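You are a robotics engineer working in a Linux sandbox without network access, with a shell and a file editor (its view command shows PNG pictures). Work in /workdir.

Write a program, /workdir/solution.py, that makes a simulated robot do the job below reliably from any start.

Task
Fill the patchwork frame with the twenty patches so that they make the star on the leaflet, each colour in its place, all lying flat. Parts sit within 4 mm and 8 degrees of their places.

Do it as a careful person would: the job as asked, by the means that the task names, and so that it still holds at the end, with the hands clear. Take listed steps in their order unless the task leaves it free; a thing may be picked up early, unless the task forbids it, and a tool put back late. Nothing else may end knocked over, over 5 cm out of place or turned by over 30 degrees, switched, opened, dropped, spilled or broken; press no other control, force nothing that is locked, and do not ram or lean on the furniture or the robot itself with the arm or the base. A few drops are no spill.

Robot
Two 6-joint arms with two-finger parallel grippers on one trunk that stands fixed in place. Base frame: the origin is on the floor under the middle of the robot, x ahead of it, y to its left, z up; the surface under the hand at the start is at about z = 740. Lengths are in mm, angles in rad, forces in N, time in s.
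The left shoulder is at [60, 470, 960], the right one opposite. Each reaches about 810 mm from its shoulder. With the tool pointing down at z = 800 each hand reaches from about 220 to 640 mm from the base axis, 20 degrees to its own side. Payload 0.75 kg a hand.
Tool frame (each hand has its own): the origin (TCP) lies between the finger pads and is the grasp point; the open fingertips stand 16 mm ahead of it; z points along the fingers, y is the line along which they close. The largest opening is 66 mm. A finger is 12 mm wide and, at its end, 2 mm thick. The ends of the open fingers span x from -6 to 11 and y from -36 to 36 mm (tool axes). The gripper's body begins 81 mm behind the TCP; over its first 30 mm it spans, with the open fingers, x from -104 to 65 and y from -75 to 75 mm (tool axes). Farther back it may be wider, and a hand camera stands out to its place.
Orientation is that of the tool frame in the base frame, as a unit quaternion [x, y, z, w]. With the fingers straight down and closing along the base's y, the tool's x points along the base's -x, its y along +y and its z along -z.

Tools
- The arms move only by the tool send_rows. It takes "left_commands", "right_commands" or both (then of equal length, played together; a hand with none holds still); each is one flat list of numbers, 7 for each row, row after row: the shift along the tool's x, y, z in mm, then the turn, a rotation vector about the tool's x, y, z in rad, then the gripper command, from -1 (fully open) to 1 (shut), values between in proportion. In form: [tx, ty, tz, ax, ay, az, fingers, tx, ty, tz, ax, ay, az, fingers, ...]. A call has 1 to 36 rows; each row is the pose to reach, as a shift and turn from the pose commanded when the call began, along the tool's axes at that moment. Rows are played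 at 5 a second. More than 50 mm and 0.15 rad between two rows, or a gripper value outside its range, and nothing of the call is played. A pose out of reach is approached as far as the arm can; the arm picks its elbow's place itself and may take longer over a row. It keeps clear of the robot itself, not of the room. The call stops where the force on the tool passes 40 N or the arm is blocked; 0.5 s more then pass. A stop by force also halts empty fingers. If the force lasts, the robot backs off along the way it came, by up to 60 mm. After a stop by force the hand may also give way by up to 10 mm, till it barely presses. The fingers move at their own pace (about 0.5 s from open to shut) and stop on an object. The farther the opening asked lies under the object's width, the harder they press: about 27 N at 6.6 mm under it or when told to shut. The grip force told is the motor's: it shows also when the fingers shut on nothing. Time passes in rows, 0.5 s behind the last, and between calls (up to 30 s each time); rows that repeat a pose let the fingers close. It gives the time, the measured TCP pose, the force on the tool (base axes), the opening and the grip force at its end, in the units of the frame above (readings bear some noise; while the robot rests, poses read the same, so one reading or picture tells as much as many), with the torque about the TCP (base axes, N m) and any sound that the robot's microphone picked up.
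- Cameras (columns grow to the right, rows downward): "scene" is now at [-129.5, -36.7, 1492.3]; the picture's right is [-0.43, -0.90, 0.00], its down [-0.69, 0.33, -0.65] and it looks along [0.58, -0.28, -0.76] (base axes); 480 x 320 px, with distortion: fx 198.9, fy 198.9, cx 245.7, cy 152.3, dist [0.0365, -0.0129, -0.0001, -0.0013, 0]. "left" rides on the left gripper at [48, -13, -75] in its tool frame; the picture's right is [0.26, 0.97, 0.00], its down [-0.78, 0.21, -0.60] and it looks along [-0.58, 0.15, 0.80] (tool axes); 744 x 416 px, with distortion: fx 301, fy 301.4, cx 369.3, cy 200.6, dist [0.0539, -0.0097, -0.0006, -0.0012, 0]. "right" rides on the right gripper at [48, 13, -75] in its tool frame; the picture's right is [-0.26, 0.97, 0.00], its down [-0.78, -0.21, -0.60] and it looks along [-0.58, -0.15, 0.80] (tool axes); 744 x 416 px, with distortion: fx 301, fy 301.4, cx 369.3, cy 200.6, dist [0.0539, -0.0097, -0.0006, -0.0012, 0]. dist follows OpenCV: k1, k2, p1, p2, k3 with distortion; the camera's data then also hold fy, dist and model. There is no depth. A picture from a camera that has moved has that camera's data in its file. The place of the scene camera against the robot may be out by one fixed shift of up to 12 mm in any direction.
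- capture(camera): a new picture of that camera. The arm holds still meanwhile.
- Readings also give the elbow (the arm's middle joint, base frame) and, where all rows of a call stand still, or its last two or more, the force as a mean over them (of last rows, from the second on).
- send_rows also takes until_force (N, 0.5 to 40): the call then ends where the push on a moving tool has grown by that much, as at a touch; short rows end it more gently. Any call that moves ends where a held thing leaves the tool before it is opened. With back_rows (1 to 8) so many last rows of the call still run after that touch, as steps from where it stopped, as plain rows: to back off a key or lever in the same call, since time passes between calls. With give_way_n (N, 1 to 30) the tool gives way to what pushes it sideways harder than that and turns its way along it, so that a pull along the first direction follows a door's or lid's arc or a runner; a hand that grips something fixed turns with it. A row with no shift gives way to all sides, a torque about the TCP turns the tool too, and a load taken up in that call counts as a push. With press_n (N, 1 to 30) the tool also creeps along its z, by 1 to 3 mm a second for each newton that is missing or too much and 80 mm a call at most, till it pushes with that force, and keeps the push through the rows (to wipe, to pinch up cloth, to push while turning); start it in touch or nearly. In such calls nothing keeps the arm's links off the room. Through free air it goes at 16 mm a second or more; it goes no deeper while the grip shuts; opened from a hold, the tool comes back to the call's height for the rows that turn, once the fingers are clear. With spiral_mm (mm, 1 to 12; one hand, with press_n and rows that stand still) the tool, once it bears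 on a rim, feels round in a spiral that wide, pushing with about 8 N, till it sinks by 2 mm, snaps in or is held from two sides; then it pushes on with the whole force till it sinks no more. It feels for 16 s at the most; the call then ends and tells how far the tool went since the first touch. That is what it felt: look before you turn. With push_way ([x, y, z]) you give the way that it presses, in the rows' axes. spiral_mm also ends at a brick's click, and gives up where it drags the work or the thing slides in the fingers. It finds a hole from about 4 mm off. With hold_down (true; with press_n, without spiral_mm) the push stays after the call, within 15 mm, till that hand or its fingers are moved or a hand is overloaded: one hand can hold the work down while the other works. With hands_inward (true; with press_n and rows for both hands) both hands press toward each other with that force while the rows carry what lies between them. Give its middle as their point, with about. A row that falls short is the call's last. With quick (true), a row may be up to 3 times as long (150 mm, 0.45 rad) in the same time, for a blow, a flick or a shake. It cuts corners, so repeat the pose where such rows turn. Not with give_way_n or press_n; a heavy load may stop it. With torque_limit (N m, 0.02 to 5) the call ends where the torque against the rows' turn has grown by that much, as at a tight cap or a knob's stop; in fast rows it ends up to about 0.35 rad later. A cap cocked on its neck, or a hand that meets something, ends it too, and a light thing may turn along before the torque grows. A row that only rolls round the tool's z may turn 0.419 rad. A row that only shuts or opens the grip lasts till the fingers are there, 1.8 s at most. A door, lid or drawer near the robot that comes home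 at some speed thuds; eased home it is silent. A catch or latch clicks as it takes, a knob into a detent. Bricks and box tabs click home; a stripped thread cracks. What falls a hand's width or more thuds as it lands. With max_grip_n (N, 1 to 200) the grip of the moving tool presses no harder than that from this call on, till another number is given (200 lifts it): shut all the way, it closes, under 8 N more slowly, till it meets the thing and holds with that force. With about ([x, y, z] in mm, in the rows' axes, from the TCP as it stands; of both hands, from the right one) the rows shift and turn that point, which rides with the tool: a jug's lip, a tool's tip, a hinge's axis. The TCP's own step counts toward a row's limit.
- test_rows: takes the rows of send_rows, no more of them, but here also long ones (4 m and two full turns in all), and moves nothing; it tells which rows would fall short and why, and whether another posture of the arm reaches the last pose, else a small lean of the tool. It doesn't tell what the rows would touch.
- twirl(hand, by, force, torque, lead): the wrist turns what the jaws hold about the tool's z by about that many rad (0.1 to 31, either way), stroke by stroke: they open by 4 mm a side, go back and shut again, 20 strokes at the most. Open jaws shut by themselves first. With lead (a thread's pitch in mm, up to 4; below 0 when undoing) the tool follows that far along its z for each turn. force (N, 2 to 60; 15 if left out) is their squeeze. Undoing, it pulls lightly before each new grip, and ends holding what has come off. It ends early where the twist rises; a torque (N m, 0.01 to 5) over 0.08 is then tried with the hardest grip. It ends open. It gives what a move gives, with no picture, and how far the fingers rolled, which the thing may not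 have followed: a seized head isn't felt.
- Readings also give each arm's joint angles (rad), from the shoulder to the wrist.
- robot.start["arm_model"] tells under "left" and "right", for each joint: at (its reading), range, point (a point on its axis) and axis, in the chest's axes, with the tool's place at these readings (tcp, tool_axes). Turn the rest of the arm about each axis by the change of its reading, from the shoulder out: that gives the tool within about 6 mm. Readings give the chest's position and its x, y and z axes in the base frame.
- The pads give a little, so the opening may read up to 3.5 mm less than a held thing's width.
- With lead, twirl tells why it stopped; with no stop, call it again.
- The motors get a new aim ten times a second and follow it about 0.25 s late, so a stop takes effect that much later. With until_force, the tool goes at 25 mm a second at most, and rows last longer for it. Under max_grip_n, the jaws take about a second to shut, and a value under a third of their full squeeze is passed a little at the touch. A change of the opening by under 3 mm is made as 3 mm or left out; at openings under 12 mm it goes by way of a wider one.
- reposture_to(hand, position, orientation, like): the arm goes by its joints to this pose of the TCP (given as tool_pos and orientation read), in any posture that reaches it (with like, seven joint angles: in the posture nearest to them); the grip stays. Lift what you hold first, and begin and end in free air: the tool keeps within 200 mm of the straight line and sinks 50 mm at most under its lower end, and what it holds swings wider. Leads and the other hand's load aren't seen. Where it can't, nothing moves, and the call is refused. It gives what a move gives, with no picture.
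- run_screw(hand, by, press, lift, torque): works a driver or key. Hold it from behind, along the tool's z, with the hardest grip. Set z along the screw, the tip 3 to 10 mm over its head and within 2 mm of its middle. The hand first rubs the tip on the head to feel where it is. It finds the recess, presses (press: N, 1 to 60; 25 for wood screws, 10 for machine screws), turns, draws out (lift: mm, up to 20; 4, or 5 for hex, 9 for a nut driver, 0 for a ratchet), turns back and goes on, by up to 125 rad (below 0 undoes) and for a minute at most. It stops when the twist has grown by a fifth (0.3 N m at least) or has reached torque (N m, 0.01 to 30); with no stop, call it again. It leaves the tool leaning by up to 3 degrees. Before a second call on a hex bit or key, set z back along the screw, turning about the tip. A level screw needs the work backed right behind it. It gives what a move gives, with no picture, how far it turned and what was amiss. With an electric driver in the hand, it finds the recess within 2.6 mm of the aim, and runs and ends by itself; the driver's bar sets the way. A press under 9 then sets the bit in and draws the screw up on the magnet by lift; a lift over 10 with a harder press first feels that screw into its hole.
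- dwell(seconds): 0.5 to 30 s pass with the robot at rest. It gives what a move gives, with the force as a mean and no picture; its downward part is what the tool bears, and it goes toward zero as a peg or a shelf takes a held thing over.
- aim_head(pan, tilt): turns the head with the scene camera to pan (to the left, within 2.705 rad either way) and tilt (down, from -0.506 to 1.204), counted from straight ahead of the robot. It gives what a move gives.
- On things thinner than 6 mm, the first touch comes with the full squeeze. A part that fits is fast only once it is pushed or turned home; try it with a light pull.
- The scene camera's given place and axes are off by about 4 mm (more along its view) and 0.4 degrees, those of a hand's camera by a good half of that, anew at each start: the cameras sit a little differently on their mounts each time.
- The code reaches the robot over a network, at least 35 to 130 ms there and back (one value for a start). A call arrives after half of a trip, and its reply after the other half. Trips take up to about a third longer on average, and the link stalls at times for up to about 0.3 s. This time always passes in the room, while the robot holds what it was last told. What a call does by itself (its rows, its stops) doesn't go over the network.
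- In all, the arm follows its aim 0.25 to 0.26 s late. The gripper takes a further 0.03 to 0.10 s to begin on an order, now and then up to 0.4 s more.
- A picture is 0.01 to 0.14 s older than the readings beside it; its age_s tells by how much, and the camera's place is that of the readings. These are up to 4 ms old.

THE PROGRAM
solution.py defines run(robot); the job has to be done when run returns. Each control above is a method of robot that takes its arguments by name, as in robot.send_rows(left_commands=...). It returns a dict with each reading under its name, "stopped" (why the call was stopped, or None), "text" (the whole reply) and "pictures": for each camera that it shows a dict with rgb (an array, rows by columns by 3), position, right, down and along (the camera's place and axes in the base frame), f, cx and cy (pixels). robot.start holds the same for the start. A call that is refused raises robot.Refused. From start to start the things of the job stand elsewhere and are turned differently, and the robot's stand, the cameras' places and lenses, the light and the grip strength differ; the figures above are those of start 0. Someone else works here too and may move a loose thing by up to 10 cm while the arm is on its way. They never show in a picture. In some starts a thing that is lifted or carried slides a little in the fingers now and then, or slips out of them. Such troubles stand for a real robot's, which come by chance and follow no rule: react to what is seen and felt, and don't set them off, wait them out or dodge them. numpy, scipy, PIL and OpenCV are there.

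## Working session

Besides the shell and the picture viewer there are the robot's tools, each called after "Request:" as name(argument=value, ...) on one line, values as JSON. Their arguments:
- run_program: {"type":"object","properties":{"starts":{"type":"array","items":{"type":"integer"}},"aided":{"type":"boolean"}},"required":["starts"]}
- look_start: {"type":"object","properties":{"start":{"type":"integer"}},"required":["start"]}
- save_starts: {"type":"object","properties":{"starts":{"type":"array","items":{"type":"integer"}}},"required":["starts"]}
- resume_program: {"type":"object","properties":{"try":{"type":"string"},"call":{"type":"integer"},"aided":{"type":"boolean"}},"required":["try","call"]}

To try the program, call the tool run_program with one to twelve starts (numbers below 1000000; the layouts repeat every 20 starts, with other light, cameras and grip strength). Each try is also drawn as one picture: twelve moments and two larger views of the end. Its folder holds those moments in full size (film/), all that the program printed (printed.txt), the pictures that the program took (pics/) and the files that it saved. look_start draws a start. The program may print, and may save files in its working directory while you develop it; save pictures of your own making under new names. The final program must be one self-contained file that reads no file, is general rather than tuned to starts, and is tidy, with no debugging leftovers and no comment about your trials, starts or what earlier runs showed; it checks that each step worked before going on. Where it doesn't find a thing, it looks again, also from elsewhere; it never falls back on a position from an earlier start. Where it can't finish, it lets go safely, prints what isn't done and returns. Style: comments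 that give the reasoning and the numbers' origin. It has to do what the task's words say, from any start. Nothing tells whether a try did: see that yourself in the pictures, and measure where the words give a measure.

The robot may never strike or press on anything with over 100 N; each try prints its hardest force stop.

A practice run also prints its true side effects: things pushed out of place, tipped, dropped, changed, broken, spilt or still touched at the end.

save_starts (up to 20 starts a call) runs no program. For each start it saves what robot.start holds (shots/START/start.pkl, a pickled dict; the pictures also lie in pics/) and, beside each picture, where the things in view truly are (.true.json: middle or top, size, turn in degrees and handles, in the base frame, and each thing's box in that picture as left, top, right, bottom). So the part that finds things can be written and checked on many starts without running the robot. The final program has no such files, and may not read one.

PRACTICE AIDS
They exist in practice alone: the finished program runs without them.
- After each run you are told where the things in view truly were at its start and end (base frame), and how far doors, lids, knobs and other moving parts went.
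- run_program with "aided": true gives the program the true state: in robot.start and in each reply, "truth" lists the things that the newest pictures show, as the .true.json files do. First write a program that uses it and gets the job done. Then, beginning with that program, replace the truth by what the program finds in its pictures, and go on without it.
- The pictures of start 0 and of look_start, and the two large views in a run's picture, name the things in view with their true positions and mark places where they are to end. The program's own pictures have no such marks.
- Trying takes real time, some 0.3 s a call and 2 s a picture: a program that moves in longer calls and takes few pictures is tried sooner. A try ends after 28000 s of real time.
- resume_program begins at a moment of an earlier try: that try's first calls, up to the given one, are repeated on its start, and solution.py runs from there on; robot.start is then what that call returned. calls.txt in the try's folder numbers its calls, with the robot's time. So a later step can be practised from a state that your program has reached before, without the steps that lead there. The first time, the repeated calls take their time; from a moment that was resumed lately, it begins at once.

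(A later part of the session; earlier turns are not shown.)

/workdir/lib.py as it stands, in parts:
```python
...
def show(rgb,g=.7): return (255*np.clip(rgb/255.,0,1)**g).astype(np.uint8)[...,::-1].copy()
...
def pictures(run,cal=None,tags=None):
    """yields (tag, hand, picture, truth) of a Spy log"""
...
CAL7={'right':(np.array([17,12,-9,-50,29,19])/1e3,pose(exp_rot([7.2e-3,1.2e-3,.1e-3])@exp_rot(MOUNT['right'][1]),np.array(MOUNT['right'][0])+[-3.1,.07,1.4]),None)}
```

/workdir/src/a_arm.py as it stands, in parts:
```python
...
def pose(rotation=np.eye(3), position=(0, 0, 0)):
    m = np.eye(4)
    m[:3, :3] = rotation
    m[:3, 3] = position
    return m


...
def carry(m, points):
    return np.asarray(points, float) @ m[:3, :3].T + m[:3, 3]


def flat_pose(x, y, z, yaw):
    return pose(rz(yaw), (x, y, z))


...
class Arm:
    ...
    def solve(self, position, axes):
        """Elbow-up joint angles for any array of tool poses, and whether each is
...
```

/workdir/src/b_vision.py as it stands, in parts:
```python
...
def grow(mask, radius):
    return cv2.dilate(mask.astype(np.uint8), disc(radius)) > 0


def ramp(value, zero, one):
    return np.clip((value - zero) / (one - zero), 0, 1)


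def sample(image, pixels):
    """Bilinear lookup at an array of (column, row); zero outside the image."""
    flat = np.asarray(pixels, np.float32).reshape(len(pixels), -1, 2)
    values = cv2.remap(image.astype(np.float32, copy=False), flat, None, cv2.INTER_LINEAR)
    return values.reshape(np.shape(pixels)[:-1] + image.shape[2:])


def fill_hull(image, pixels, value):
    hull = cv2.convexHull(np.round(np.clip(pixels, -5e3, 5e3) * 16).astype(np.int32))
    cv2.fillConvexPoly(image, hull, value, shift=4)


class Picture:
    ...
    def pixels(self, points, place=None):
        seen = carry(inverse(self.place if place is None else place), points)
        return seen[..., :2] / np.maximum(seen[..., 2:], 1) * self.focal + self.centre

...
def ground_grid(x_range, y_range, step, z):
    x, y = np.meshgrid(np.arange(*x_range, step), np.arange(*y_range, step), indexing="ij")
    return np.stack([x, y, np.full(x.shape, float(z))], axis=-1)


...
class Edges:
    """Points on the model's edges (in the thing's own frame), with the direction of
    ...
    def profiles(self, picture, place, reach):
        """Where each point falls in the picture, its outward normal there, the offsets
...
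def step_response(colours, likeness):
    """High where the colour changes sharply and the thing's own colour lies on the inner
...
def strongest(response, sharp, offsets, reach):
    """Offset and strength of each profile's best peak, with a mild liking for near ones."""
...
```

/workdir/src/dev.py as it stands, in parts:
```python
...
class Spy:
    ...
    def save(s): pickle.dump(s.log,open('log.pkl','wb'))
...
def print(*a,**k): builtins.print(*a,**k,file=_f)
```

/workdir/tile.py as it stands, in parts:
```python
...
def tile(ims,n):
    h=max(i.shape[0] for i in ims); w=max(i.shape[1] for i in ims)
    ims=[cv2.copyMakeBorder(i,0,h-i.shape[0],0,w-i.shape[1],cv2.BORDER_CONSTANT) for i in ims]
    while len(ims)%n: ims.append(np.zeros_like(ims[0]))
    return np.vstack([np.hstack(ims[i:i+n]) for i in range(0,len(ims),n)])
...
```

```bash
cd /workdir && cat src/d_hand.py src/dev.py e7.py lib.py ld.py tile.py plot.py; nproc; free -g
```

```text
# ----------------------------------------------------------------------------
# An arm with its camera
# ----------------------------------------------------------------------------

# Corners of the gripper's bracket, camera housing and finger rail (mm, tool frame).
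HAND_OUTLINE = np.array([(x, side * y, z) for side in (-1, 1) for x, y, z in (
    (-104, 25, -92), (-110, 25, -112), (65, 35, -65), (65, 35, -110), (20, 75, -65), (-20, 75, -65),
    (8, 5, 16), (0, 45, -200))], float)


class Hand(Arm):
    def __init__(self, robot, side):
        super().__init__(robot, side)
        self.white = None
        self.calibrated = False
        self.lens = Picture(robot.start["pictures"][side])
        self.lens.hide_fingers(self.mount, FULL_OPENING, 8)

    def look(self):
        picture = Picture(self.robot.capture(camera=self.side)["pictures"][self.side])
        # The picture's own camera place is the reading at the moment it was taken.
        self.q = self.match(self.q, picture.place @ inverse(self.given_mount), 1e-3)
        picture.place = self.tool @ self.mount
        picture.hide_fingers(self.mount, self.width, 3 if self.calibrated else 14)
        if self.white is None:
            self.white = picture.table_white(self.tool[:2, 3], 300)
        picture.balance(self.white)
        return picture

    def park(self):
        """Folded up in front of its own shoulder, out of the other arm's way."""
        here = self.tool
        raised = pose(here[:3, :3], [*here[:2, 3], max(here[2, 3], 850)])
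        self.travel(raised, pose(tool_axes(0, 0), [self.shoulder[0] + 250, 1.1 * self.shoulder[1], 950]))

    def is_free(self, position, axes, table, margin=10):
        outline = position[..., None, :] + np.einsum("...ij,kj->...ki", axes, HAND_OUTLINE)
        return self.within_reach(position, axes) & (table.room(outline).min(axis=-1) > margin)

    def viewpoints(self, table, heights):
        """A spread of safe tool poses above the table to choose views from."""
        stands = np.array(list(itertools.product(
            np.arange(250, 660, 45), np.arange(-640, 420, 45), heights,
            np.radians(np.arange(-150, 151, 30)), (-0.3, 0, 0.3))))
        position, axes = stands[:, :3], tool_axes(stands[:, 3], stands[:, 4])
        free = self.is_free(position, axes, table, margin=30) & self.within_reach(position, axes, slack=2)
        poses = np.tile(np.eye(4), (free.sum(), 1, 1))
        poses[:, :3, :3], poses[:, :3, 3] = axes[free], position[free]
        return poses[::len(poses) // 2500 + 1]

    def sees(self, poses, points, farthest, border=0):
        """For each tool pose and point: would the point show, at least `border` pixels
        from the fingers and the picture's edge, and no more than 50 degrees aslant?"""
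        cameras = poses @ self.mount
        rays = (points[None] - cameras[:, None, :3, 3]).astype(np.float32)
        seen = rays @ cameras[:, :3, :3].astype(np.float32)
        pixels = seen[..., :2] / np.maximum(seen[..., 2:], 1) * self.lens.focal + self.lens.centre
        room = cv2.distanceTransform(self.lens.clear.astype(np.uint8), cv2.DIST_L2, 3)
        distance = np.linalg.norm(rays, axis=-1)
        return (sample(room, pixels) > border) & (distance < farthest) & (-rays[..., 2] > 0.64 * distance)

    def in_order(self, poses):
        """Nearest first, by the joints' travel."""
        left = dict(enumerate(self.solve(poses[:, :3, 3], poses[:, :3, :3])[0]))
        q, order = self.q, []
        while left:
            order.append(min(left, key=lambda i: np.abs((left[i] - q) * [3, 3, 3, 1, 1, 1]).max()))
            q = left.pop(order[-1])
        return poses[order]

    def calibration_views(self, frame, table, count):
        """Poses that show the frame well and differ as much as possible in every joint."""
        poses = self.viewpoints(table, (800, 840, 880))
        marks = carry(frame, ground_grid((-90, 91), (-90, 91), 22.5, 0).reshape(-1, 3))
        shown = self.sees(poses, marks, 330).mean(axis=1)
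        poses = poses[shown >= min(0.6, np.sort(shown)[-8 * count])]
        q = self.solve(poses[:, :3, 3], poses[:, :3, :3])[0] * [2, 2, 2, 2, 1.5, 0.7]
        picks = [np.linalg.norm(q - q.mean(axis=0), axis=1).argmin()]
        while len(picks) < count:
            picks.append(np.linalg.norm(q[:, None] - q[picks], axis=-1).min(axis=1).argmax())
        return self.in_order(poses[picks])


def calibrate(views, frame):
    """Find each arm's joint offsets, its camera's mounting and the frame's place from views
    (hand, motor angles, frame in the camera's frame, covariance). Gives the frame's pose and
    the number of views that disagree with the result."""
    hands = list(dict.fromkeys(view[0] for view in views))
    # The task's figures: tool off by 2 to 6 degrees, cameras by about 2.5 mm and 0.25 degrees.
    sigma = np.r_[np.tile([0.03] * 3 + [0.05] * 3 + [2.5] * 3 + [0.005] * 3, len(hands)), 50, 50, 0.3]
    # What constant offsets leave unexplained: 0.3 mm and 1.5 mrad.
    unexplained = np.diag(np.array([0.3] * 3 + [1.5e-3] * 3) ** 2)
    whiten = [np.linalg.inv(np.linalg.cholesky(view[3] + unexplained)) for view in views]

    def unpack(x):
        x = x * sigma
        for hand, own in zip(hands, x[:-3].reshape(-1, 12)):
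            hand.offset, hand.mount = own[:6], moved_by(hand.given_mount, own[6:])
        return frame @ flat_pose(x[-3], x[-2], 0, x[-1])

    def misses(x):
        place = unpack(x)
        return np.array([w @ difference(hand.forward(q + hand.offset) @ hand.mount @ seen, place)
                         for (hand, q, seen, _), w in zip(views, whiten)])

    x = np.zeros(len(sigma))
    for loss in ("soft_l1", "cauchy"):
        x = least_squares(lambda x: np.r_[misses(x).ravel(), x], x, loss=loss, f_scale=2).x
    return unpack(x), np.linalg.norm(misses(x), axis=1)




import pickle, time
class Spy:
    """development only: records every call"""
    def __init__(s,robot): s._r=robot; s.start=robot.start; s.Refused=robot.Refused; s.log=[('start',{},robot.start)]; s.tag=''
    def __getattr__(s,n):
        f=getattr(s._r,n)
        def g(**kw):
            r=f(**kw); s.log.append((n+':'+s.tag,kw,r)); return r
        return g
    def save(s): pickle.dump(s.log,open('log.pkl','wb'))
import builtins
_f=open('dev.txt','w',buffering=1)
def print(*a,**k): builtins.print(*a,**k,file=_f)
def run(robot):
    robot=Spy(robot)
    np.set_printoptions(precision=2,suppress=True,linewidth=200)
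    out={}
    try: go(robot,out)
    finally: robot.save(); pickle.dump(out,open('out.pkl','wb'))
def go(robot,out):
    H=[Hand(robot,s) for s in ('right','left')]
    for h in H: h.park()
    p=Picture(robot.capture(camera='scene')['pictures']['scene']); p.balance(p.table_white(np.array([450,-130]),400))
    frame,s=search_frame(p,(450,-100),350); fence=Table(p,frame)
    views=[]; robot.tag='cal'
    for h in H:
        for t in h.calibration_views(frame,fence,9):
            h.travel(t); robot.dwell(seconds=.5); p=h.look()
            f,s=search_frame(p,frame[:2,3],130); f=f@flat_pose(0,0,0,np.pi/2*np.round((yaw_of(frame)-yaw_of(f))/(np.pi/2)))
            fit=fit_frame(p,f,np.array([20,20,20,.08,.08,.08]),(24,14,8,4,3))
            print(h.side,h.q,round(s,2),fit.hits,round(fit.share,2),np.sqrt(np.diag(fit.covariance))*[1,1,1,1e3,1e3,1e3])
            if fit.share>.5 and fit.hits>80: views.append((h,h.q.copy(),inverse(p.place)@fit.place,fit.covariance))
        h.park()
    frame,res=calibrate(views,frame); print(frame[:2,3],np.degrees(yaw_of(frame)),res)
    for h in H: h.calibrated=True; print(h.side,h.offset*1e3,difference(h.given_mount,h.mount)*[1,1,1,1e3,1e3,1e3]); out[h.side]=(h.offset,h.mount,h.white)
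    out['frame']=frame; out["table"]=fence.__dict__
    robot.tag='survey'
    cells=ground_grid((240,730),(frame[1,3]-400,frame[1,3]+401),25,750).reshape(-1,3)
    cells=cells[(fence.room(cells)>0)&(np.abs(carry(inverse(frame),cells)[:,:2]).max(1)>OUTER)]
    for h in H[::-1]:
        mine=cells[(cells[:,1]>frame[1,3])==(h.side=='left')]
        P=h.viewpoints(fence,(860,900)); S=h.sees(P,mine,310,35); todo=S.any(0); picks=[]
        print(len(P),len(mine),todo.sum())
        while todo.sum()>0 and len(picks)<12:
            picks.append((S&todo).sum(1).argmax()); todo&=~S[picks[-1]]; print(todo.sum(),end=' ')
        for t in h.in_order(P[picks]): h.travel(t); h.look()
        h.park()
import pickle,json,time,glob,types,sys,os
for f in sorted(glob.glob('/workdir/src/[a-z]_*.py')): exec(compile(open(f).read(),f,'exec'))
from tile import tile
np.set_printoptions(precision=2,suppress=True,linewidth=200)
def show(rgb,g=.7): return (255*np.clip(rgb/255.,0,1)**g).astype(np.uint8)[...,::-1].copy()
def grey(m): return cv2.cvtColor((255*np.clip(m,0,1)).astype(np.uint8),cv2.COLOR_GRAY2BGR)
def scene(told):
    p=Picture(told); p.balance(p.table_white(np.array([450,-130]),400)); return p
class Replay:
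    def __init__(s,start): s.start=start; s.next=None
    def capture(s,camera): return s.next
def pictures(run,cal=None,tags=None):
    """yields (tag, hand, picture, truth) of a Spy log"""
    log=pickle.load(open(run+'/log.pkl','rb')); R=Replay(log[0][2]); H={s:Hand(R,s) for s in ('right','left')}
    if cal is None: cal=pickle.load(open(run+'/out.pkl','rb'))
    for s,h in H.items():
        if s in cal: h.offset,h.mount,h.white=cal[s]; h.calibrated=True
    for tag,kw,r in log[1:]:
        if 'right_width' in r:
            for h in H.values(): h._read(r)
        if tag.startswith('capture') and kw['camera']!='scene' and (tags is None or tag.split(':')[1] in tags):
            R.next=r; h=H[kw['camera']]; yield tag.split(':')[1],h,h.look(),r.get('truth')
CAL7={'right':(np.array([17,12,-9,-50,29,19])/1e3,pose(exp_rot([7.2e-3,1.2e-3,.1e-3])@exp_rot(MOUNT['right'][1]),np.array(MOUNT['right'][0])+[-3.1,.07,1.4]),None)}
import pickle,sys,types
exec(open('src/a_arm.py').read())
def captures(run,side='right'):
    log=pickle.load(open(run+'/log.pkl','rb')); out=[]; last=log[0][2]
    for tag,kw,r in log[1:]:
        if 'time' in r and side+'_width' in r: last=r
        if tag.startswith('capture') and side in r['pictures']: out.append(dict(tag=tag.split(':')[1],pic=r['pictures'][side],truth=r.get('truth'),read=last))
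    return log[0][2],out
import sys,cv2,numpy as np
def tile(ims,n):
    h=max(i.shape[0] for i in ims); w=max(i.shape[1] for i in ims)
    ims=[cv2.copyMakeBorder(i,0,h-i.shape[0],0,w-i.shape[1],cv2.BORDER_CONSTANT) for i in ims]
    while len(ims)%n: ims.append(np.zeros_like(ims[0]))
    return np.vstack([np.hstack(ims[i:i+n]) for i in range(0,len(ims),n)])
if __name__=='__main__':
    out,n=sys.argv[1],int(sys.argv[2])
    cv2.imwrite(out,tile([cv2.imread(f) for f in sys.argv[3:]],n))
import cv2,numpy as np
COL=[(200,60,0),(0,0,220),(0,150,0),(160,0,160),(0,140,200),(0,0,0)]
def panel(series,W=1200,H=220,title='',xs=None,line=True,yl=None):
    im=np.full((H,W,3),255,np.uint8)
    series=[np.asarray(s,float) for s in series]
    lo=min(np.nanmin(s) for s in series); hi=max(np.nanmax(s) for s in series)+1e-9
    if yl: lo,hi=yl
    X=[np.arange(len(s)) if xs is None else np.asarray(xs) for s in series]; x0=min(x.min() for x in X); x1=max(x.max() for x in X)+1e-9
    fy=lambda v:int(H-15-(v-lo)/(hi-lo)*(H-30)); fx=lambda v:int(50+(v-x0)/(x1-x0)*(W-60))
    st=10**np.floor(np.log10((hi-lo)/2)); st*=(2 if (hi-lo)/st>8 else 1); st*=(2.5 if (hi-lo)/st>8 else 1)
    for v in np.arange(np.ceil(lo/st)*st,hi,st):
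        cv2.line(im,(45,fy(v)),(W,fy(v)),(150,)*3 if abs(v)<1e-9 else (220,)*3); cv2.putText(im,'%g'%round(v,6),(2,fy(v)+4),0,.4,(0,0,0))
    for v in np.linspace(x0,x1,11): cv2.putText(im,'%.3g'%v,(fx(v)-10,H-2),0,.35,(0,0,0))
    for k,(s,x) in enumerate(zip(series,X)):
        p=[(fx(a),fy(b)) for a,b in zip(x,s) if np.isfinite(b)]
        if line: cv2.polylines(im,[np.array(p)],False,COL[k%6],1,cv2.LINE_AA)
        for a in p: cv2.circle(im,a,2,COL[k%6],-1)
    cv2.putText(im,title,(60,12),0,.45,(0,0,0)); return im
def save(fn,ps): cv2.imwrite(fn,np.vstack(ps))
2
               total        used        free      shared  buff/cache   available
Mem:               3           0           3           0           0           3
Swap:              0           0           0
```

```bash
cd /workdir && cat > q1.py <<'E'
from lib import *
ims=[]
for tag,h,p,tr in pictures('runs/007_start2',CAL7):
    ims.append((tag,show(p.rgb)))
print([t for t,_ in ims])
sel=[i for i,(t,_) in enumerate(ims) if t in('lg','sm','sq','pk')]
print(len(sel))
pick=[sel[k] for k in np.linspace(0,len(sel)-1,6).astype(int)]
cv2.imwrite('v/q1.png',tile([ims[i][1] for i in pick],2))
print(json.dumps(tr)[:1500])
E
python3 q1.py
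```

```text
['frame', 'frame', 'frame', 'sq', 'sq', 'sq', 'sq', 'sq', 'sq', 'sq', 'sq', 'sq', 'sq', 'lg', 'lg', 'lg', 'lg', 'lg', 'lg', 'lg', 'lg', 'lg', 'lg', 'sm', 'sm', 'sm', 'sm', 'sm', 'sm', 'sm', 'sm', 'sm', 'sm', 'pk', 'pk', 'pk', 'pk', 'pk', 'pk', 'pk', 'pk', 'pk', 'pk', 'presq', 'atsq', 'shutsq', 'upsq', 'oversq', 'downsq', 'touchsq', 'opensq', 'gonesq', 'prelg', 'atlg', 'shutlg', 'uplg', 'overlg', 'downlg', 'touchlg', 'openlg', 'gonelg', 'presm', 'atsm', 'shutsm', 'upsm', 'oversm', 'downsm', 'touchsm', 'opensm', 'gonesm']
40
[{"name": "patchwork frame", "centre": [407.0, -151.0, 748.0], "size": [190.0, 190.0, 16.0], "yaw": -90.0, "tilt": 0, "foot_top_z": [740.0, 756.0]}, {"name": "square patch", "centre": [367.0, -192.0, 759.0], "size": [39.0, 39.0, 21.0], "yaw": -177.0, "tilt": 0, "foot_top_z": [748.0, 769.0]}, {"name": "large triangle patch", "centre": [508.0, -453.0, 755.0], "size": [74.0, 39.0, 21.0], "yaw": -91.0, "tilt": 0, "foot_top_z": [744.0, 765.0]}, {"name": "small triangle patch", "centre": [296.0, -397.0, 755.0], "size": [37.0, 37.0, 21.0], "yaw": -83.0, "tilt": 0, "foot_top_z": [744.0, 765.0]}, {"name": "small triangle patch", "centre": [295.0, 208.0, 755.0], "size": [37.0, 37.0, 21.0], "yaw": 179.0, "tilt": 0, "foot_top_z": [744.0, 765.0]}, {"name": "square patch", "centre": [280.0, -294.0, 755.0], "size": [39.0, 39.0, 21.0], "yaw": -93.0, "tilt": 0, "foot_top_z": [744.0, 765.0]}, {"name": "square patch", "centre": [444.0, 194.0, 755.0], "size": [39.0, 39.0, 21.0], "yaw": 84.0, "tilt": 0, "foot_top_z": [744.0, 765.0]}, {"name": "large triangle patch", "centre": [428.0, -132.0, 759.0], "size": [74.0, 39.0, 21.0], "yaw": -95.0, "tilt": 0, "foot_top_z": [748.0, 769.0]}, {"name": "small triangle patch", "centre": [287.0, 137.0, 755.0], "size": [37.0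, 37.0, 21.0], "yaw": 84.0, "tilt": 0, "foot_top_z": [744.0, 765.0]}, {"name": "small triangle patch", "centre": [370.0, -469.0, 755.0], "size": [37.0, 37.0, 21.0], "yaw": -3.0, "tilt": 0, "foot_top_z": [744.0, 765.0]}, {"name": "square patc
```

View /workdir/v/q1.png

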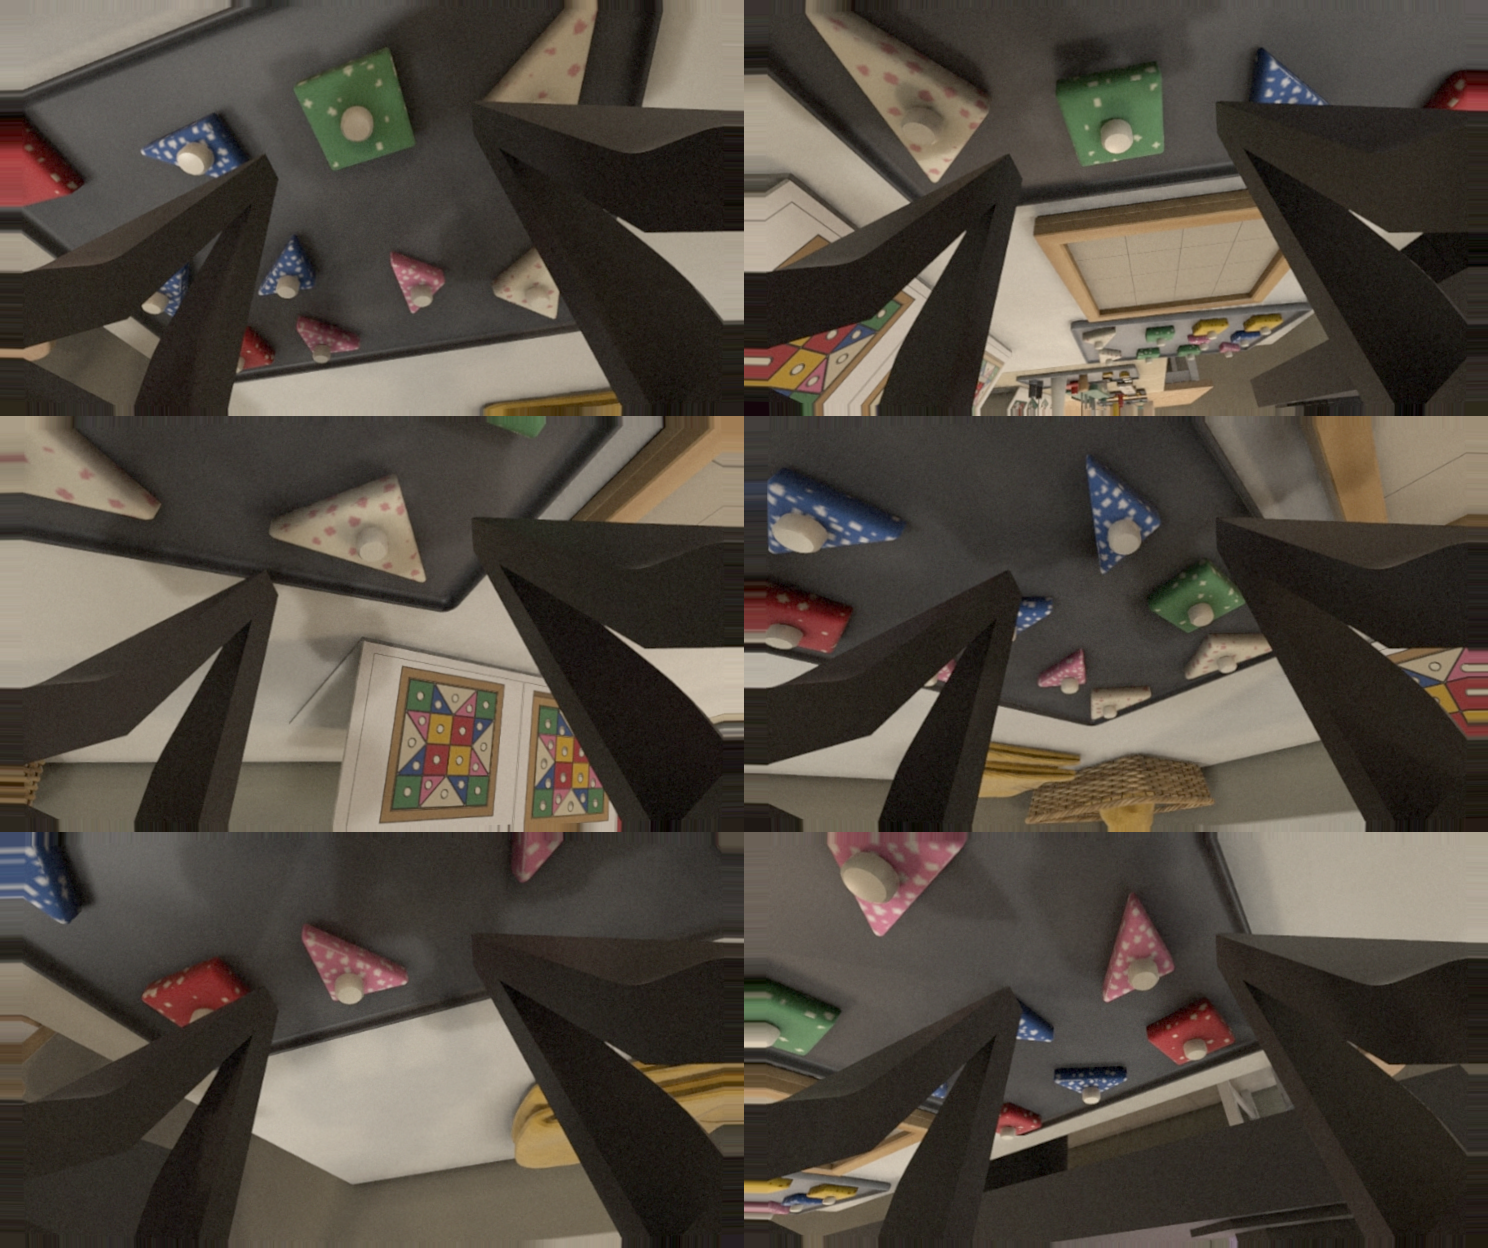

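```bash
cd /workdir && cat > q1.py <<'E'
from lib import *
ims={}
for tag,h,p,tr in pictures('runs/007_start2',CAL7):
    ims[tag]=show(p.rgb)[:330,60:660]
cv2.imwrite('v/q1.png',tile([ims[t] for t in ('atlg','uplg','overlg','touchlg','gonelg','upsm','oversm','touchsm','gonesm')],3))
E
python3 q1.py
```

```text
(no output)
```

View /workdir/v/q1.png

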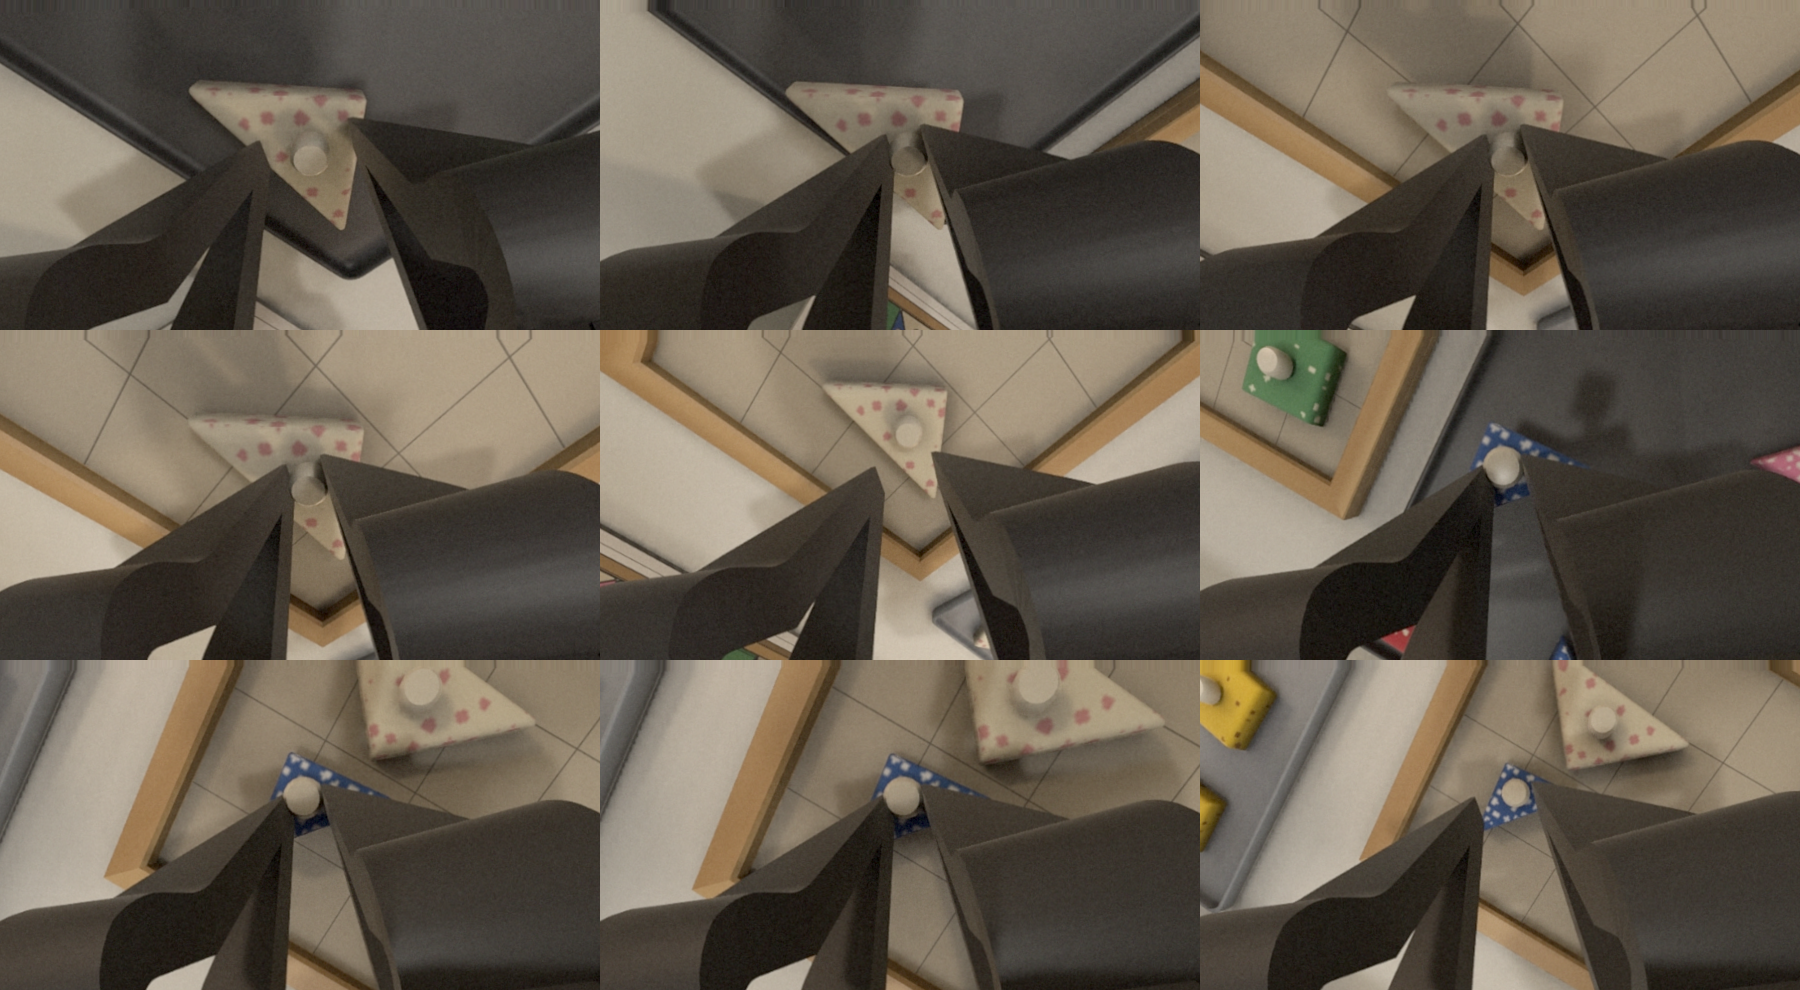

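```bash
cd /workdir && cat > q2.py <<'E'
from lib import *
rows={'large':[],'small':[],'square':[]}
G=ground_grid((-42,42),(-42,42),.5,8.5)
for run in ['runs/011_start3','runs/011_start4','runs/011_start6','runs/011_start10','runs/011_start15']:
    best={}
    for tag,h,p,tr in pictures(run):
        for t in tr or []:
            if 'patch' not in t['name'].split(): continue
            c=np.array(t['centre']); pl=flat_pose(c[0],c[1],t['foot_top_z'][0],np.radians(t['yaw']))
            px=p.pixels(carry(pl,G)); cl=sample(p.clear,px[44:124,24:144]).mean(); d=p.place[:3,3]-c
            sc=np.linalg.norm(d)**2/d[2]
            k=(t['name'].split()[0],c[0],c[1])
            if cl>.999 and sc<best.get(k,(1e9,))[0]: best[k]=(sc,show(sample(p.colour,px)*200))
    for n in rows:
        l=sorted([v for k,v in best.items() if k[0]==n],key=lambda v:v[0])
        rows[n]+=[v[1] for v in l[:(4 if n=='large' else 2)]]
cv2.imwrite('v/q1.png',tile(rows['large']+rows['small']+rows['square'],10))
E
python3 q2.py
```

```text
(no output)
```

View /workdir/v/q1.png

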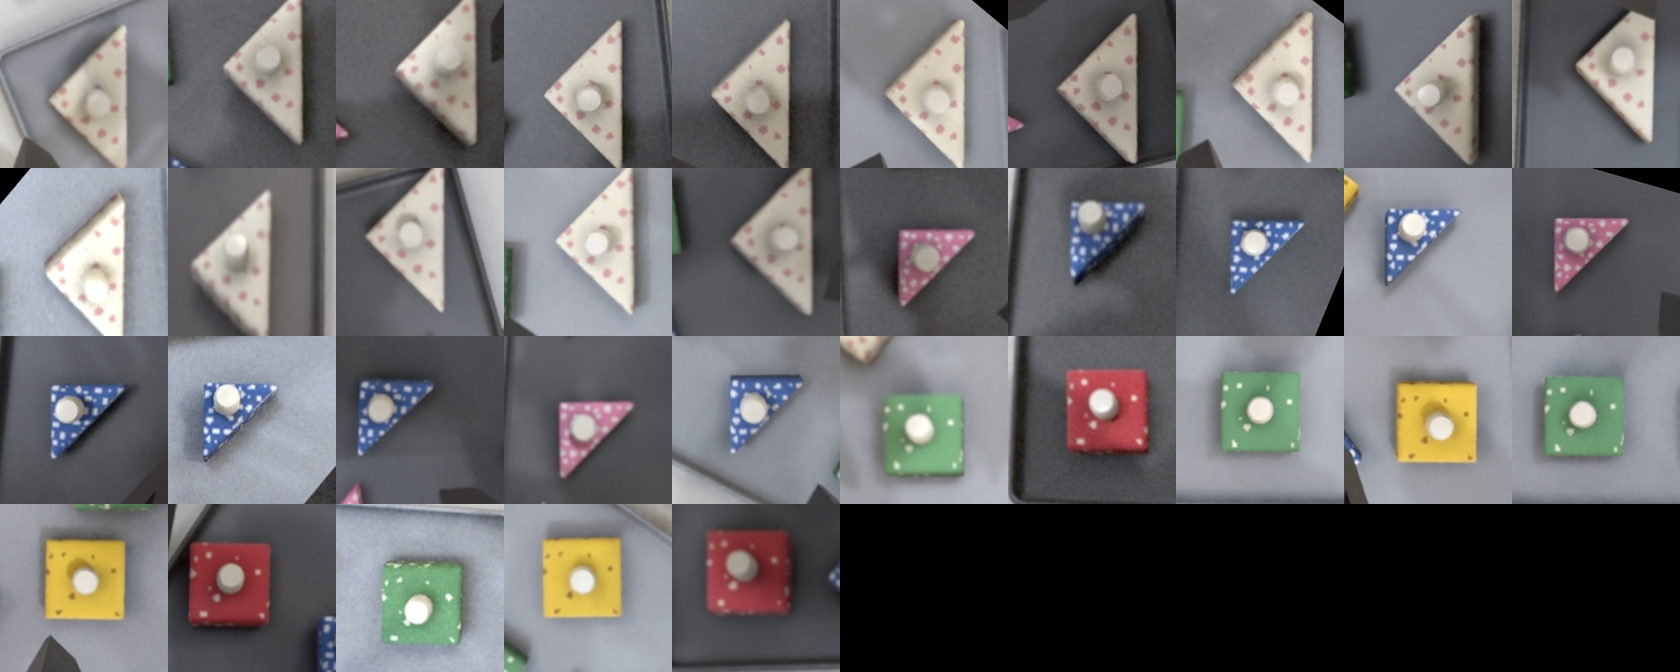

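```bash
cd /workdir
cat > q3.py <<'E'
from lib import *
ims=[]
P={'sq':(442,-319),'lg':(508,-337),'sm':(366,-321),'pk':(370,-469)}
for tag,h,p,tr in pictures('runs/007_start2',CAL7):
    for n,c in P.items():
        c=np.array([*c,756.]); u=p.pixels(c); d=p.place[:3,3]-c; r=np.linalg.norm(d)
        if n!='lg' and tag in P and r<135 and 50<u[0]<690 and 50<u[1]<360 and sample(p.clear,u[None]+[[0,0],[25,0],[-25,0],[0,25]]).min()>.99:
            s=22*301/r
            g=np.stack(np.meshgrid(np.linspace(-s,s,260),np.linspace(-s,s,260)),-1)+u
            ims.append((d[2]/r,show(cv2.remap(p.rgb,g.astype(np.float32),None,cv2.INTER_CUBIC)*1.3)))
ims.sort(key=lambda a:a[0]); print(len(ims),[round(a[0],2) for a in ims])
k=list(range(8))+list(np.linspace(8,len(ims)-1,4).astype(int))
cv2.imwrite('v/q1.png',tile([ims[i][1] for i in k],6))
E
python3 q3.py
```

```text
30 [np.float64(0.76), np.float64(0.76), np.float64(0.76), np.float64(0.76), np.float64(0.76), np.float64(0.76), np.float64(0.77), np.float64(0.77), np.float64(0.77), np.float64(0.77), np.float64(0.77), np.float64(0.77), np.float64(0.77), np.float64(0.77), np.float64(0.78), np.float64(0.93), np.float64(0.94), np.float64(0.94), np.float64(0.94), np.float64(0.94), np.float64(0.94), np.float64(0.94), np.float64(0.94), np.float64(0.94), np.float64(0.94), np.float64(0.94), np.float64(0.94), np.float64(0.94), np.float64(0.94), np.float64(0.94)]
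```

View /workdir/v/q1.png

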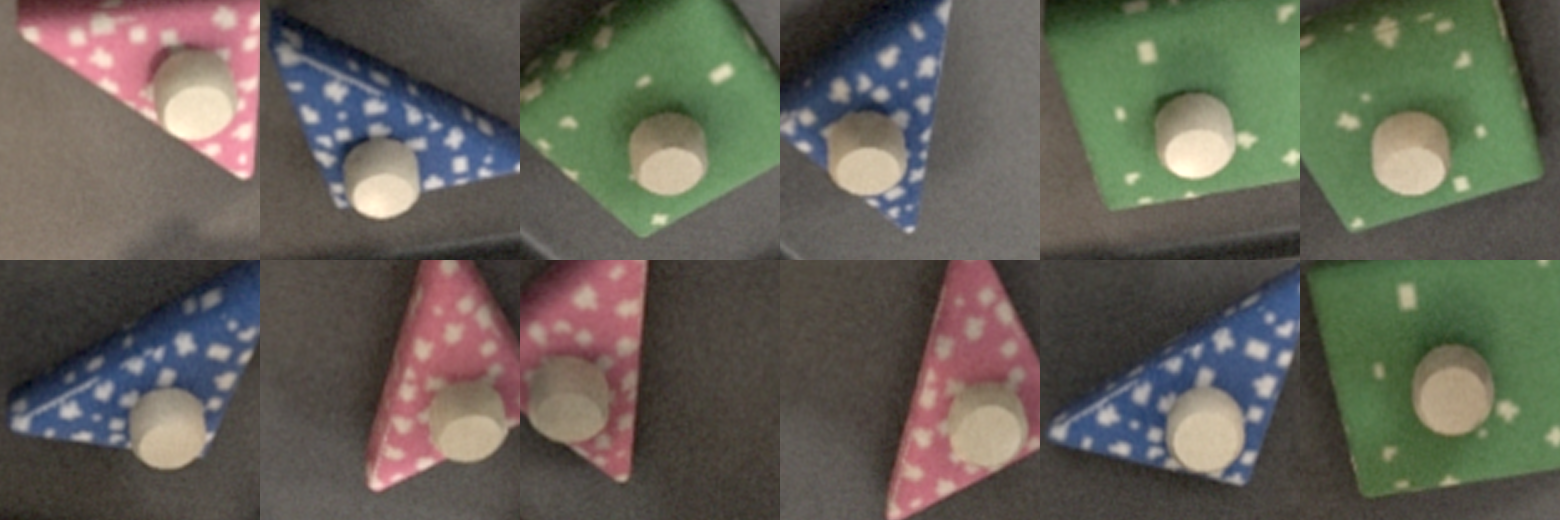

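```bash
cd /workdir && cat > g1.py <<'E'
from lib import *
from scipy.spatial import ConvexHull
TINT={"green":(-.48,-.38),"yellow":(.2,-1.15),"red":(1.1,.1),"pink":(.55,.25),"blue":(-.5,.6)}
def likeness(p,c):
    if c=='cream': return ramp(p.light,.33,.45)
    u=np.array(TINT[c]); s=np.linalg.norm(u); al=(p.redness*u[0]+p.blueness*u[1])/s; ac=np.abs(p.redness*u[1]-p.blueness*u[0])/s
    return ramp(al/s,.25,.55)*ramp(ac/np.maximum(al,.05),.5,.3)
def poly(normals,ds):
    n=np.array([[np.cos(a),np.sin(a)] for a in normals]); out=[]
    for i in range(len(n)): out.append(np.linalg.solve(n[[i-1,i]],[ds[i-1],ds[i]]))
    return np.array(out)
D=np.radians
SH={'sq':('green',(442,-319,-178),D([0,90,180,270]),[19.5]*4),
    'sm':('blue',(366,-321,-174),D([45,180,270]),[9,12.8,12.8]),
    'pk':('pink',(370,-469,-3),D([45,180,270]),[9,12.8,12.8]),
    'lg':('cream',(508,-337,-96+90),D([0,135,225]),[12.8,18.3,18.3])}
ang=np.arange(16)*np.pi/8
def corners(nm,g):
    n=len(SH[nm][2]); P=poly(SH[nm][2],g[:n]); h,r0,r1,z1,r2=g[n:]
    body=np.array([(*v,z) for v in P for z in (0,h)])
    knob=np.array([(r*np.cos(a),r*np.sin(a),z) for r,z in ((r0,h),(r1,z1),(r2,21)) for a in ang])
    return body,knob
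pics=[(t,p) for t,h,p,tr in pictures('runs/007_start2',CAL7,('sq','lg','sm','pk'))]
def measure(p,like,place,cs,reach,nm):
    out=[]
    kn=np.zeros(p.shape,np.uint8); fill_hull(kn,p.pixels(carry(place,cs[1])),1); kn=grow(kn,5)
    for k,c in enumerate(cs):
        px=p.pixels(carry(place,c)); ring=cv2.convexHull(px.astype(np.float32),returnPoints=False)[:,0]
        idx=[];seg=[]
        for a,b in zip(ring,np.roll(ring,1)):
            L=np.linalg.norm(px[a]-px[b])
            if k==0 and (L<20 or abs(c[a,2]-c[b,2])>1): continue
            for f in (np.linspace(.15,.85,10) if k==0 else [.5]):
                m=c[a]*(1-f)+c[b]*f; d=(c[b]-c[a])*.01; o=m-c.mean(0)
                seg.append((m-d,m+d,o/np.linalg.norm(o)*(1 if k==0 or nm=='lg' else -1),0)); idx.append((k,a,b,f))
        E=Edges(seg,100); at,no,off,st=E.profiles(p,place,reach)
        pr=sample(np.dstack([p.colour,like]),st).mean(2); us=(sample(p.clear,st[:,:,2])>.99).all(1)
        r,sh=step_response(pr[...,:3],pr[...,3])
        if k==1 and nm=='lg': r=sh/(sh+.03)
        o,s=strongest(r,sh,off,reach)
        ok=us&(s>.25)
        if k==0: ok&=sample(kn,at)<.01
        out+=[(*idx[i],*(at[i]+o[i]*no[i]),*no[i]) for i in np.where(ok)[0]]
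    return np.array(out)
res={}
for nm,(col,xy,nr,ds) in SH.items():
    g=np.r_[ds,8.5,5.8,6,19,4.8]; x=np.array([xy[0],xy[1],744,D(xy[2])])
    V=[(p,likeness(p,col)) for t,p in pics if t==nm]
    x0=x.copy(); g0=g.copy(); cam=np.zeros((len(V),2))
    for reach in (25,16,10,6,4,3):
        M=[measure(p,l,flat_pose(*x)@pose(position=[*c,0]),corners(nm,g),reach,nm) for (p,l),c in zip(V,cam)]
        def f(v,raw=False):
            x=v[:4]; g=v[4:4+len(g0)]; cam=v[4+len(g0):].reshape(-1,2); cs=corners(nm,g); r=[]
            for (p,l),m,c in zip(V,M,cam):
                if not len(m): continue
                P=np.array([cs[int(k)][int(a)]*(1-t)+cs[int(k)][int(b)]*t for k,a,b,t in m[:,:4]])
                r.append(((p.pixels(carry(flat_pose(*x)@pose(position=[*c,0]),P))-m[:,4:6])*m[:,6:8]).sum(1))
            r=np.concatenate(r)
            return r if raw else np.r_[r,(g-g0)/(.3 if reach>10 else 3),cam.ravel()/.3]
        v=least_squares(f,np.r_[x,g,cam.ravel()],loss='soft_l1',f_scale=.1*reach,max_nfev=15).x
        x=v[:4]; g=v[4:4+len(g0)]; cam=v[4+len(g0):].reshape(-1,2)
    r=f(v,True); print(nm,x[:3],np.degrees(x[3]).round(1),g,len(r),np.median(np.abs(r)).round(2),cam.std().round(2)); res[nm]=(x,g,cam)
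pickle.dump(res,open('g1.pkl','wb'))
T=[]
for nm in SH:
    x,g,cam=res[nm]; G=ground_grid((-42,42),(-42,42),.2,g[-5]); st=[]
    for (t,p),c in zip([a for a in pics if a[0]==nm],cam):
        px=p.pixels(carry(flat_pose(*x)@pose(position=[*c,0]),G)); im=sample(p.colour,px); im[sample(p.clear,px)<.99]=np.nan; st.append(im)
    im=np.nan_to_num(np.nanmedian(st,0)); np.save('v/top_%s.npy'%nm,im); im=show(im*260)
    cv2.polylines(im,[np.round((poly(SH[nm][2],g)[:,::-1]+42)*5*16).astype(np.int32)],True,(0,255,255),1,cv2.LINE_AA,4); T.append(im)
cv2.imwrite('v/q1.png',tile(T,4))
E
time python3 g1.py 2>&1 | grep -v Warn
```

```text
sq [ 438.27 -319.73  747.65] -177.9 [19.49 19.34 19.49 19.11  6.14  5.23  6.41 14.16  0.51] 567 0.41 0.26
sm [ 368.95 -313.87  748.17] -174.4 [11.35 10.92 10.69  6.31  5.44  6.65 13.28  3.58] 335 0.52 0.2
pk [ 366.81 -470.    743.07] -2.8 [ 0.7  18.15 18.47 11.05  1.16  4.46 19.39  2.48] 272 0.25 0.35
lg [ 506.85 -337.83  749.19] -5.9 [16.24 16.11 16.12  3.67  5.59  4.84 15.84  2.48] 440 0.35 0.13
real	0m13.916s
user	0m22.831s
sys	0m0.500s
```

View /workdir/v/q1.png

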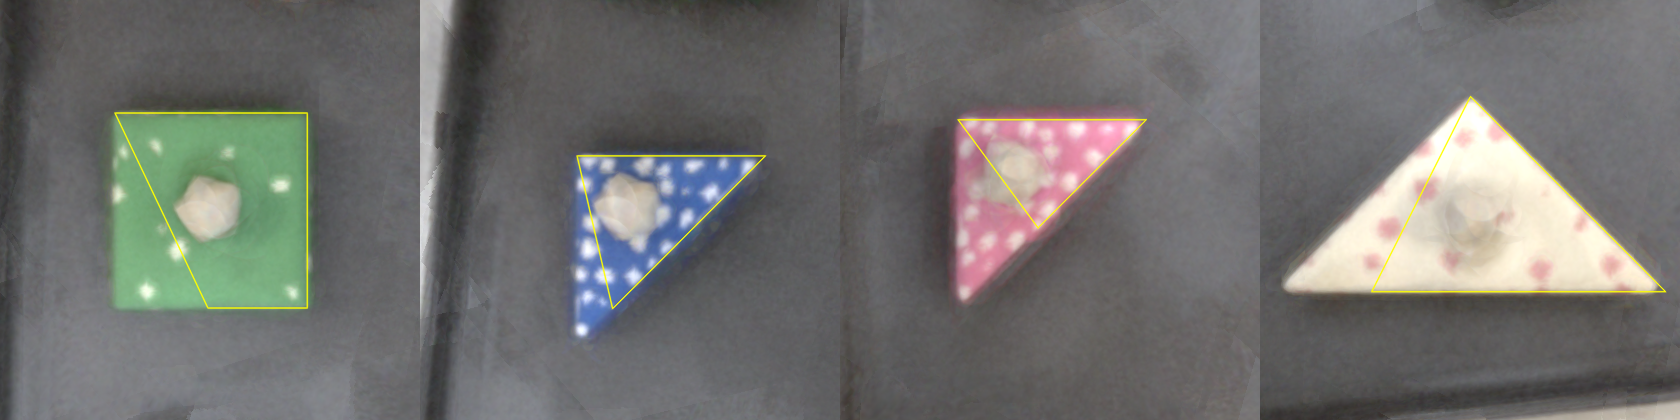

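```bash
cd /workdir && python3 - <<'E'
s=open('g1.py').read()
s=s.replace("(366,-321,-174),D([45,180,270]),[9,12.8,12.8]","(369,-314,-174),D([45,180,270]),[11.2]*3").replace("(370,-469,-3),D([45,180,270]),[9,12.8,12.8]","(359.5,-477,-3),D([45,180,270]),[11.2]*3").replace("[12.8,18.3,18.3]","[16.07]*3").replace("(442,-319,-178)","(438.3,-319.7,-178)").replace("(508,-337,-96+90)","(506.8,-337.8,-6)")
s=s.replace("g=np.r_[ds,8.5,5.8,6,19,4.8]; x=np.array([xy[0],xy[1],744,","g=np.r_[ds,9,5.8,6,19,4.8]; x=np.array([xy[0],xy[1],745,").replace("(25,16,10,6,4,3)","(12,8,6,4,3)").replace("(g-g0)/(.3 if reach>10 else 3)","(g-g0)/(.1 if reach>7 else 1)")
s=s[:s.index("T=[]")]+'''
T=[]
for nm in SH:
    x,g,cam=res[nm]; k=0
    for (t,p),c in list(zip([a for a in pics if a[0]==nm],cam))[1::3]:
        pl=flat_pose(*x)@pose(position=[*c,0]); u=p.pixels(carry(pl,[0,0,8])); s=(38 if nm=='lg' else 30)*301/np.linalg.norm(p.place[:3,3]-pl[:3,3])
        gg=np.stack(np.meshgrid(np.linspace(-s,s,400),np.linspace(-s,s,400)),-1)+u
        im=show(cv2.remap(p.rgb,gg.astype(np.float32),None,cv2.INTER_CUBIC)*1.3,.6)
        for cs in corners(nm,g):
            hh=cv2.convexHull(((p.pixels(carry(pl,cs))-u+s)/(2*s)*399*16).astype(np.int32))
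            o=im.copy(); cv2.polylines(o,[hh],True,(0,255,255),1,cv2.LINE_AA,4); im=cv2.addWeighted(o,.6,im,.4,0)
        T.append(im)
cv2.imwrite('v/q1.png',tile(T,4))
'''
open('g1.py','w').write(s)
E
time python3 g1.py 2>&1 | grep -v Warn
```

```text
sq [ 438.3  -319.77  746.4 ] -178.0 [19.47 19.31 19.46 19.08  7.45  5.32  6.35 15.53  1.75] 568 0.42 0.26
sm [ 368.94 -313.9   747.49] -174.6 [11.27 10.84 10.4   7.26  5.55  6.58 14.33  3.13] 328 0.5 0.24
pk [ 359.24 -476.92  743.16] -2.9 [11.01 10.87 11.15 11.25  5.57  6.59 17.88  5.46] 386 0.32 0.26
lg [ 506.85 -337.79  748.34] -6.0 [16.28 15.99 16.15  4.59  5.79  4.77 16.93  3.08] 447 0.33 0.19
real	0m10.578s
user	0m17.369s
sys	0m0.408s
```

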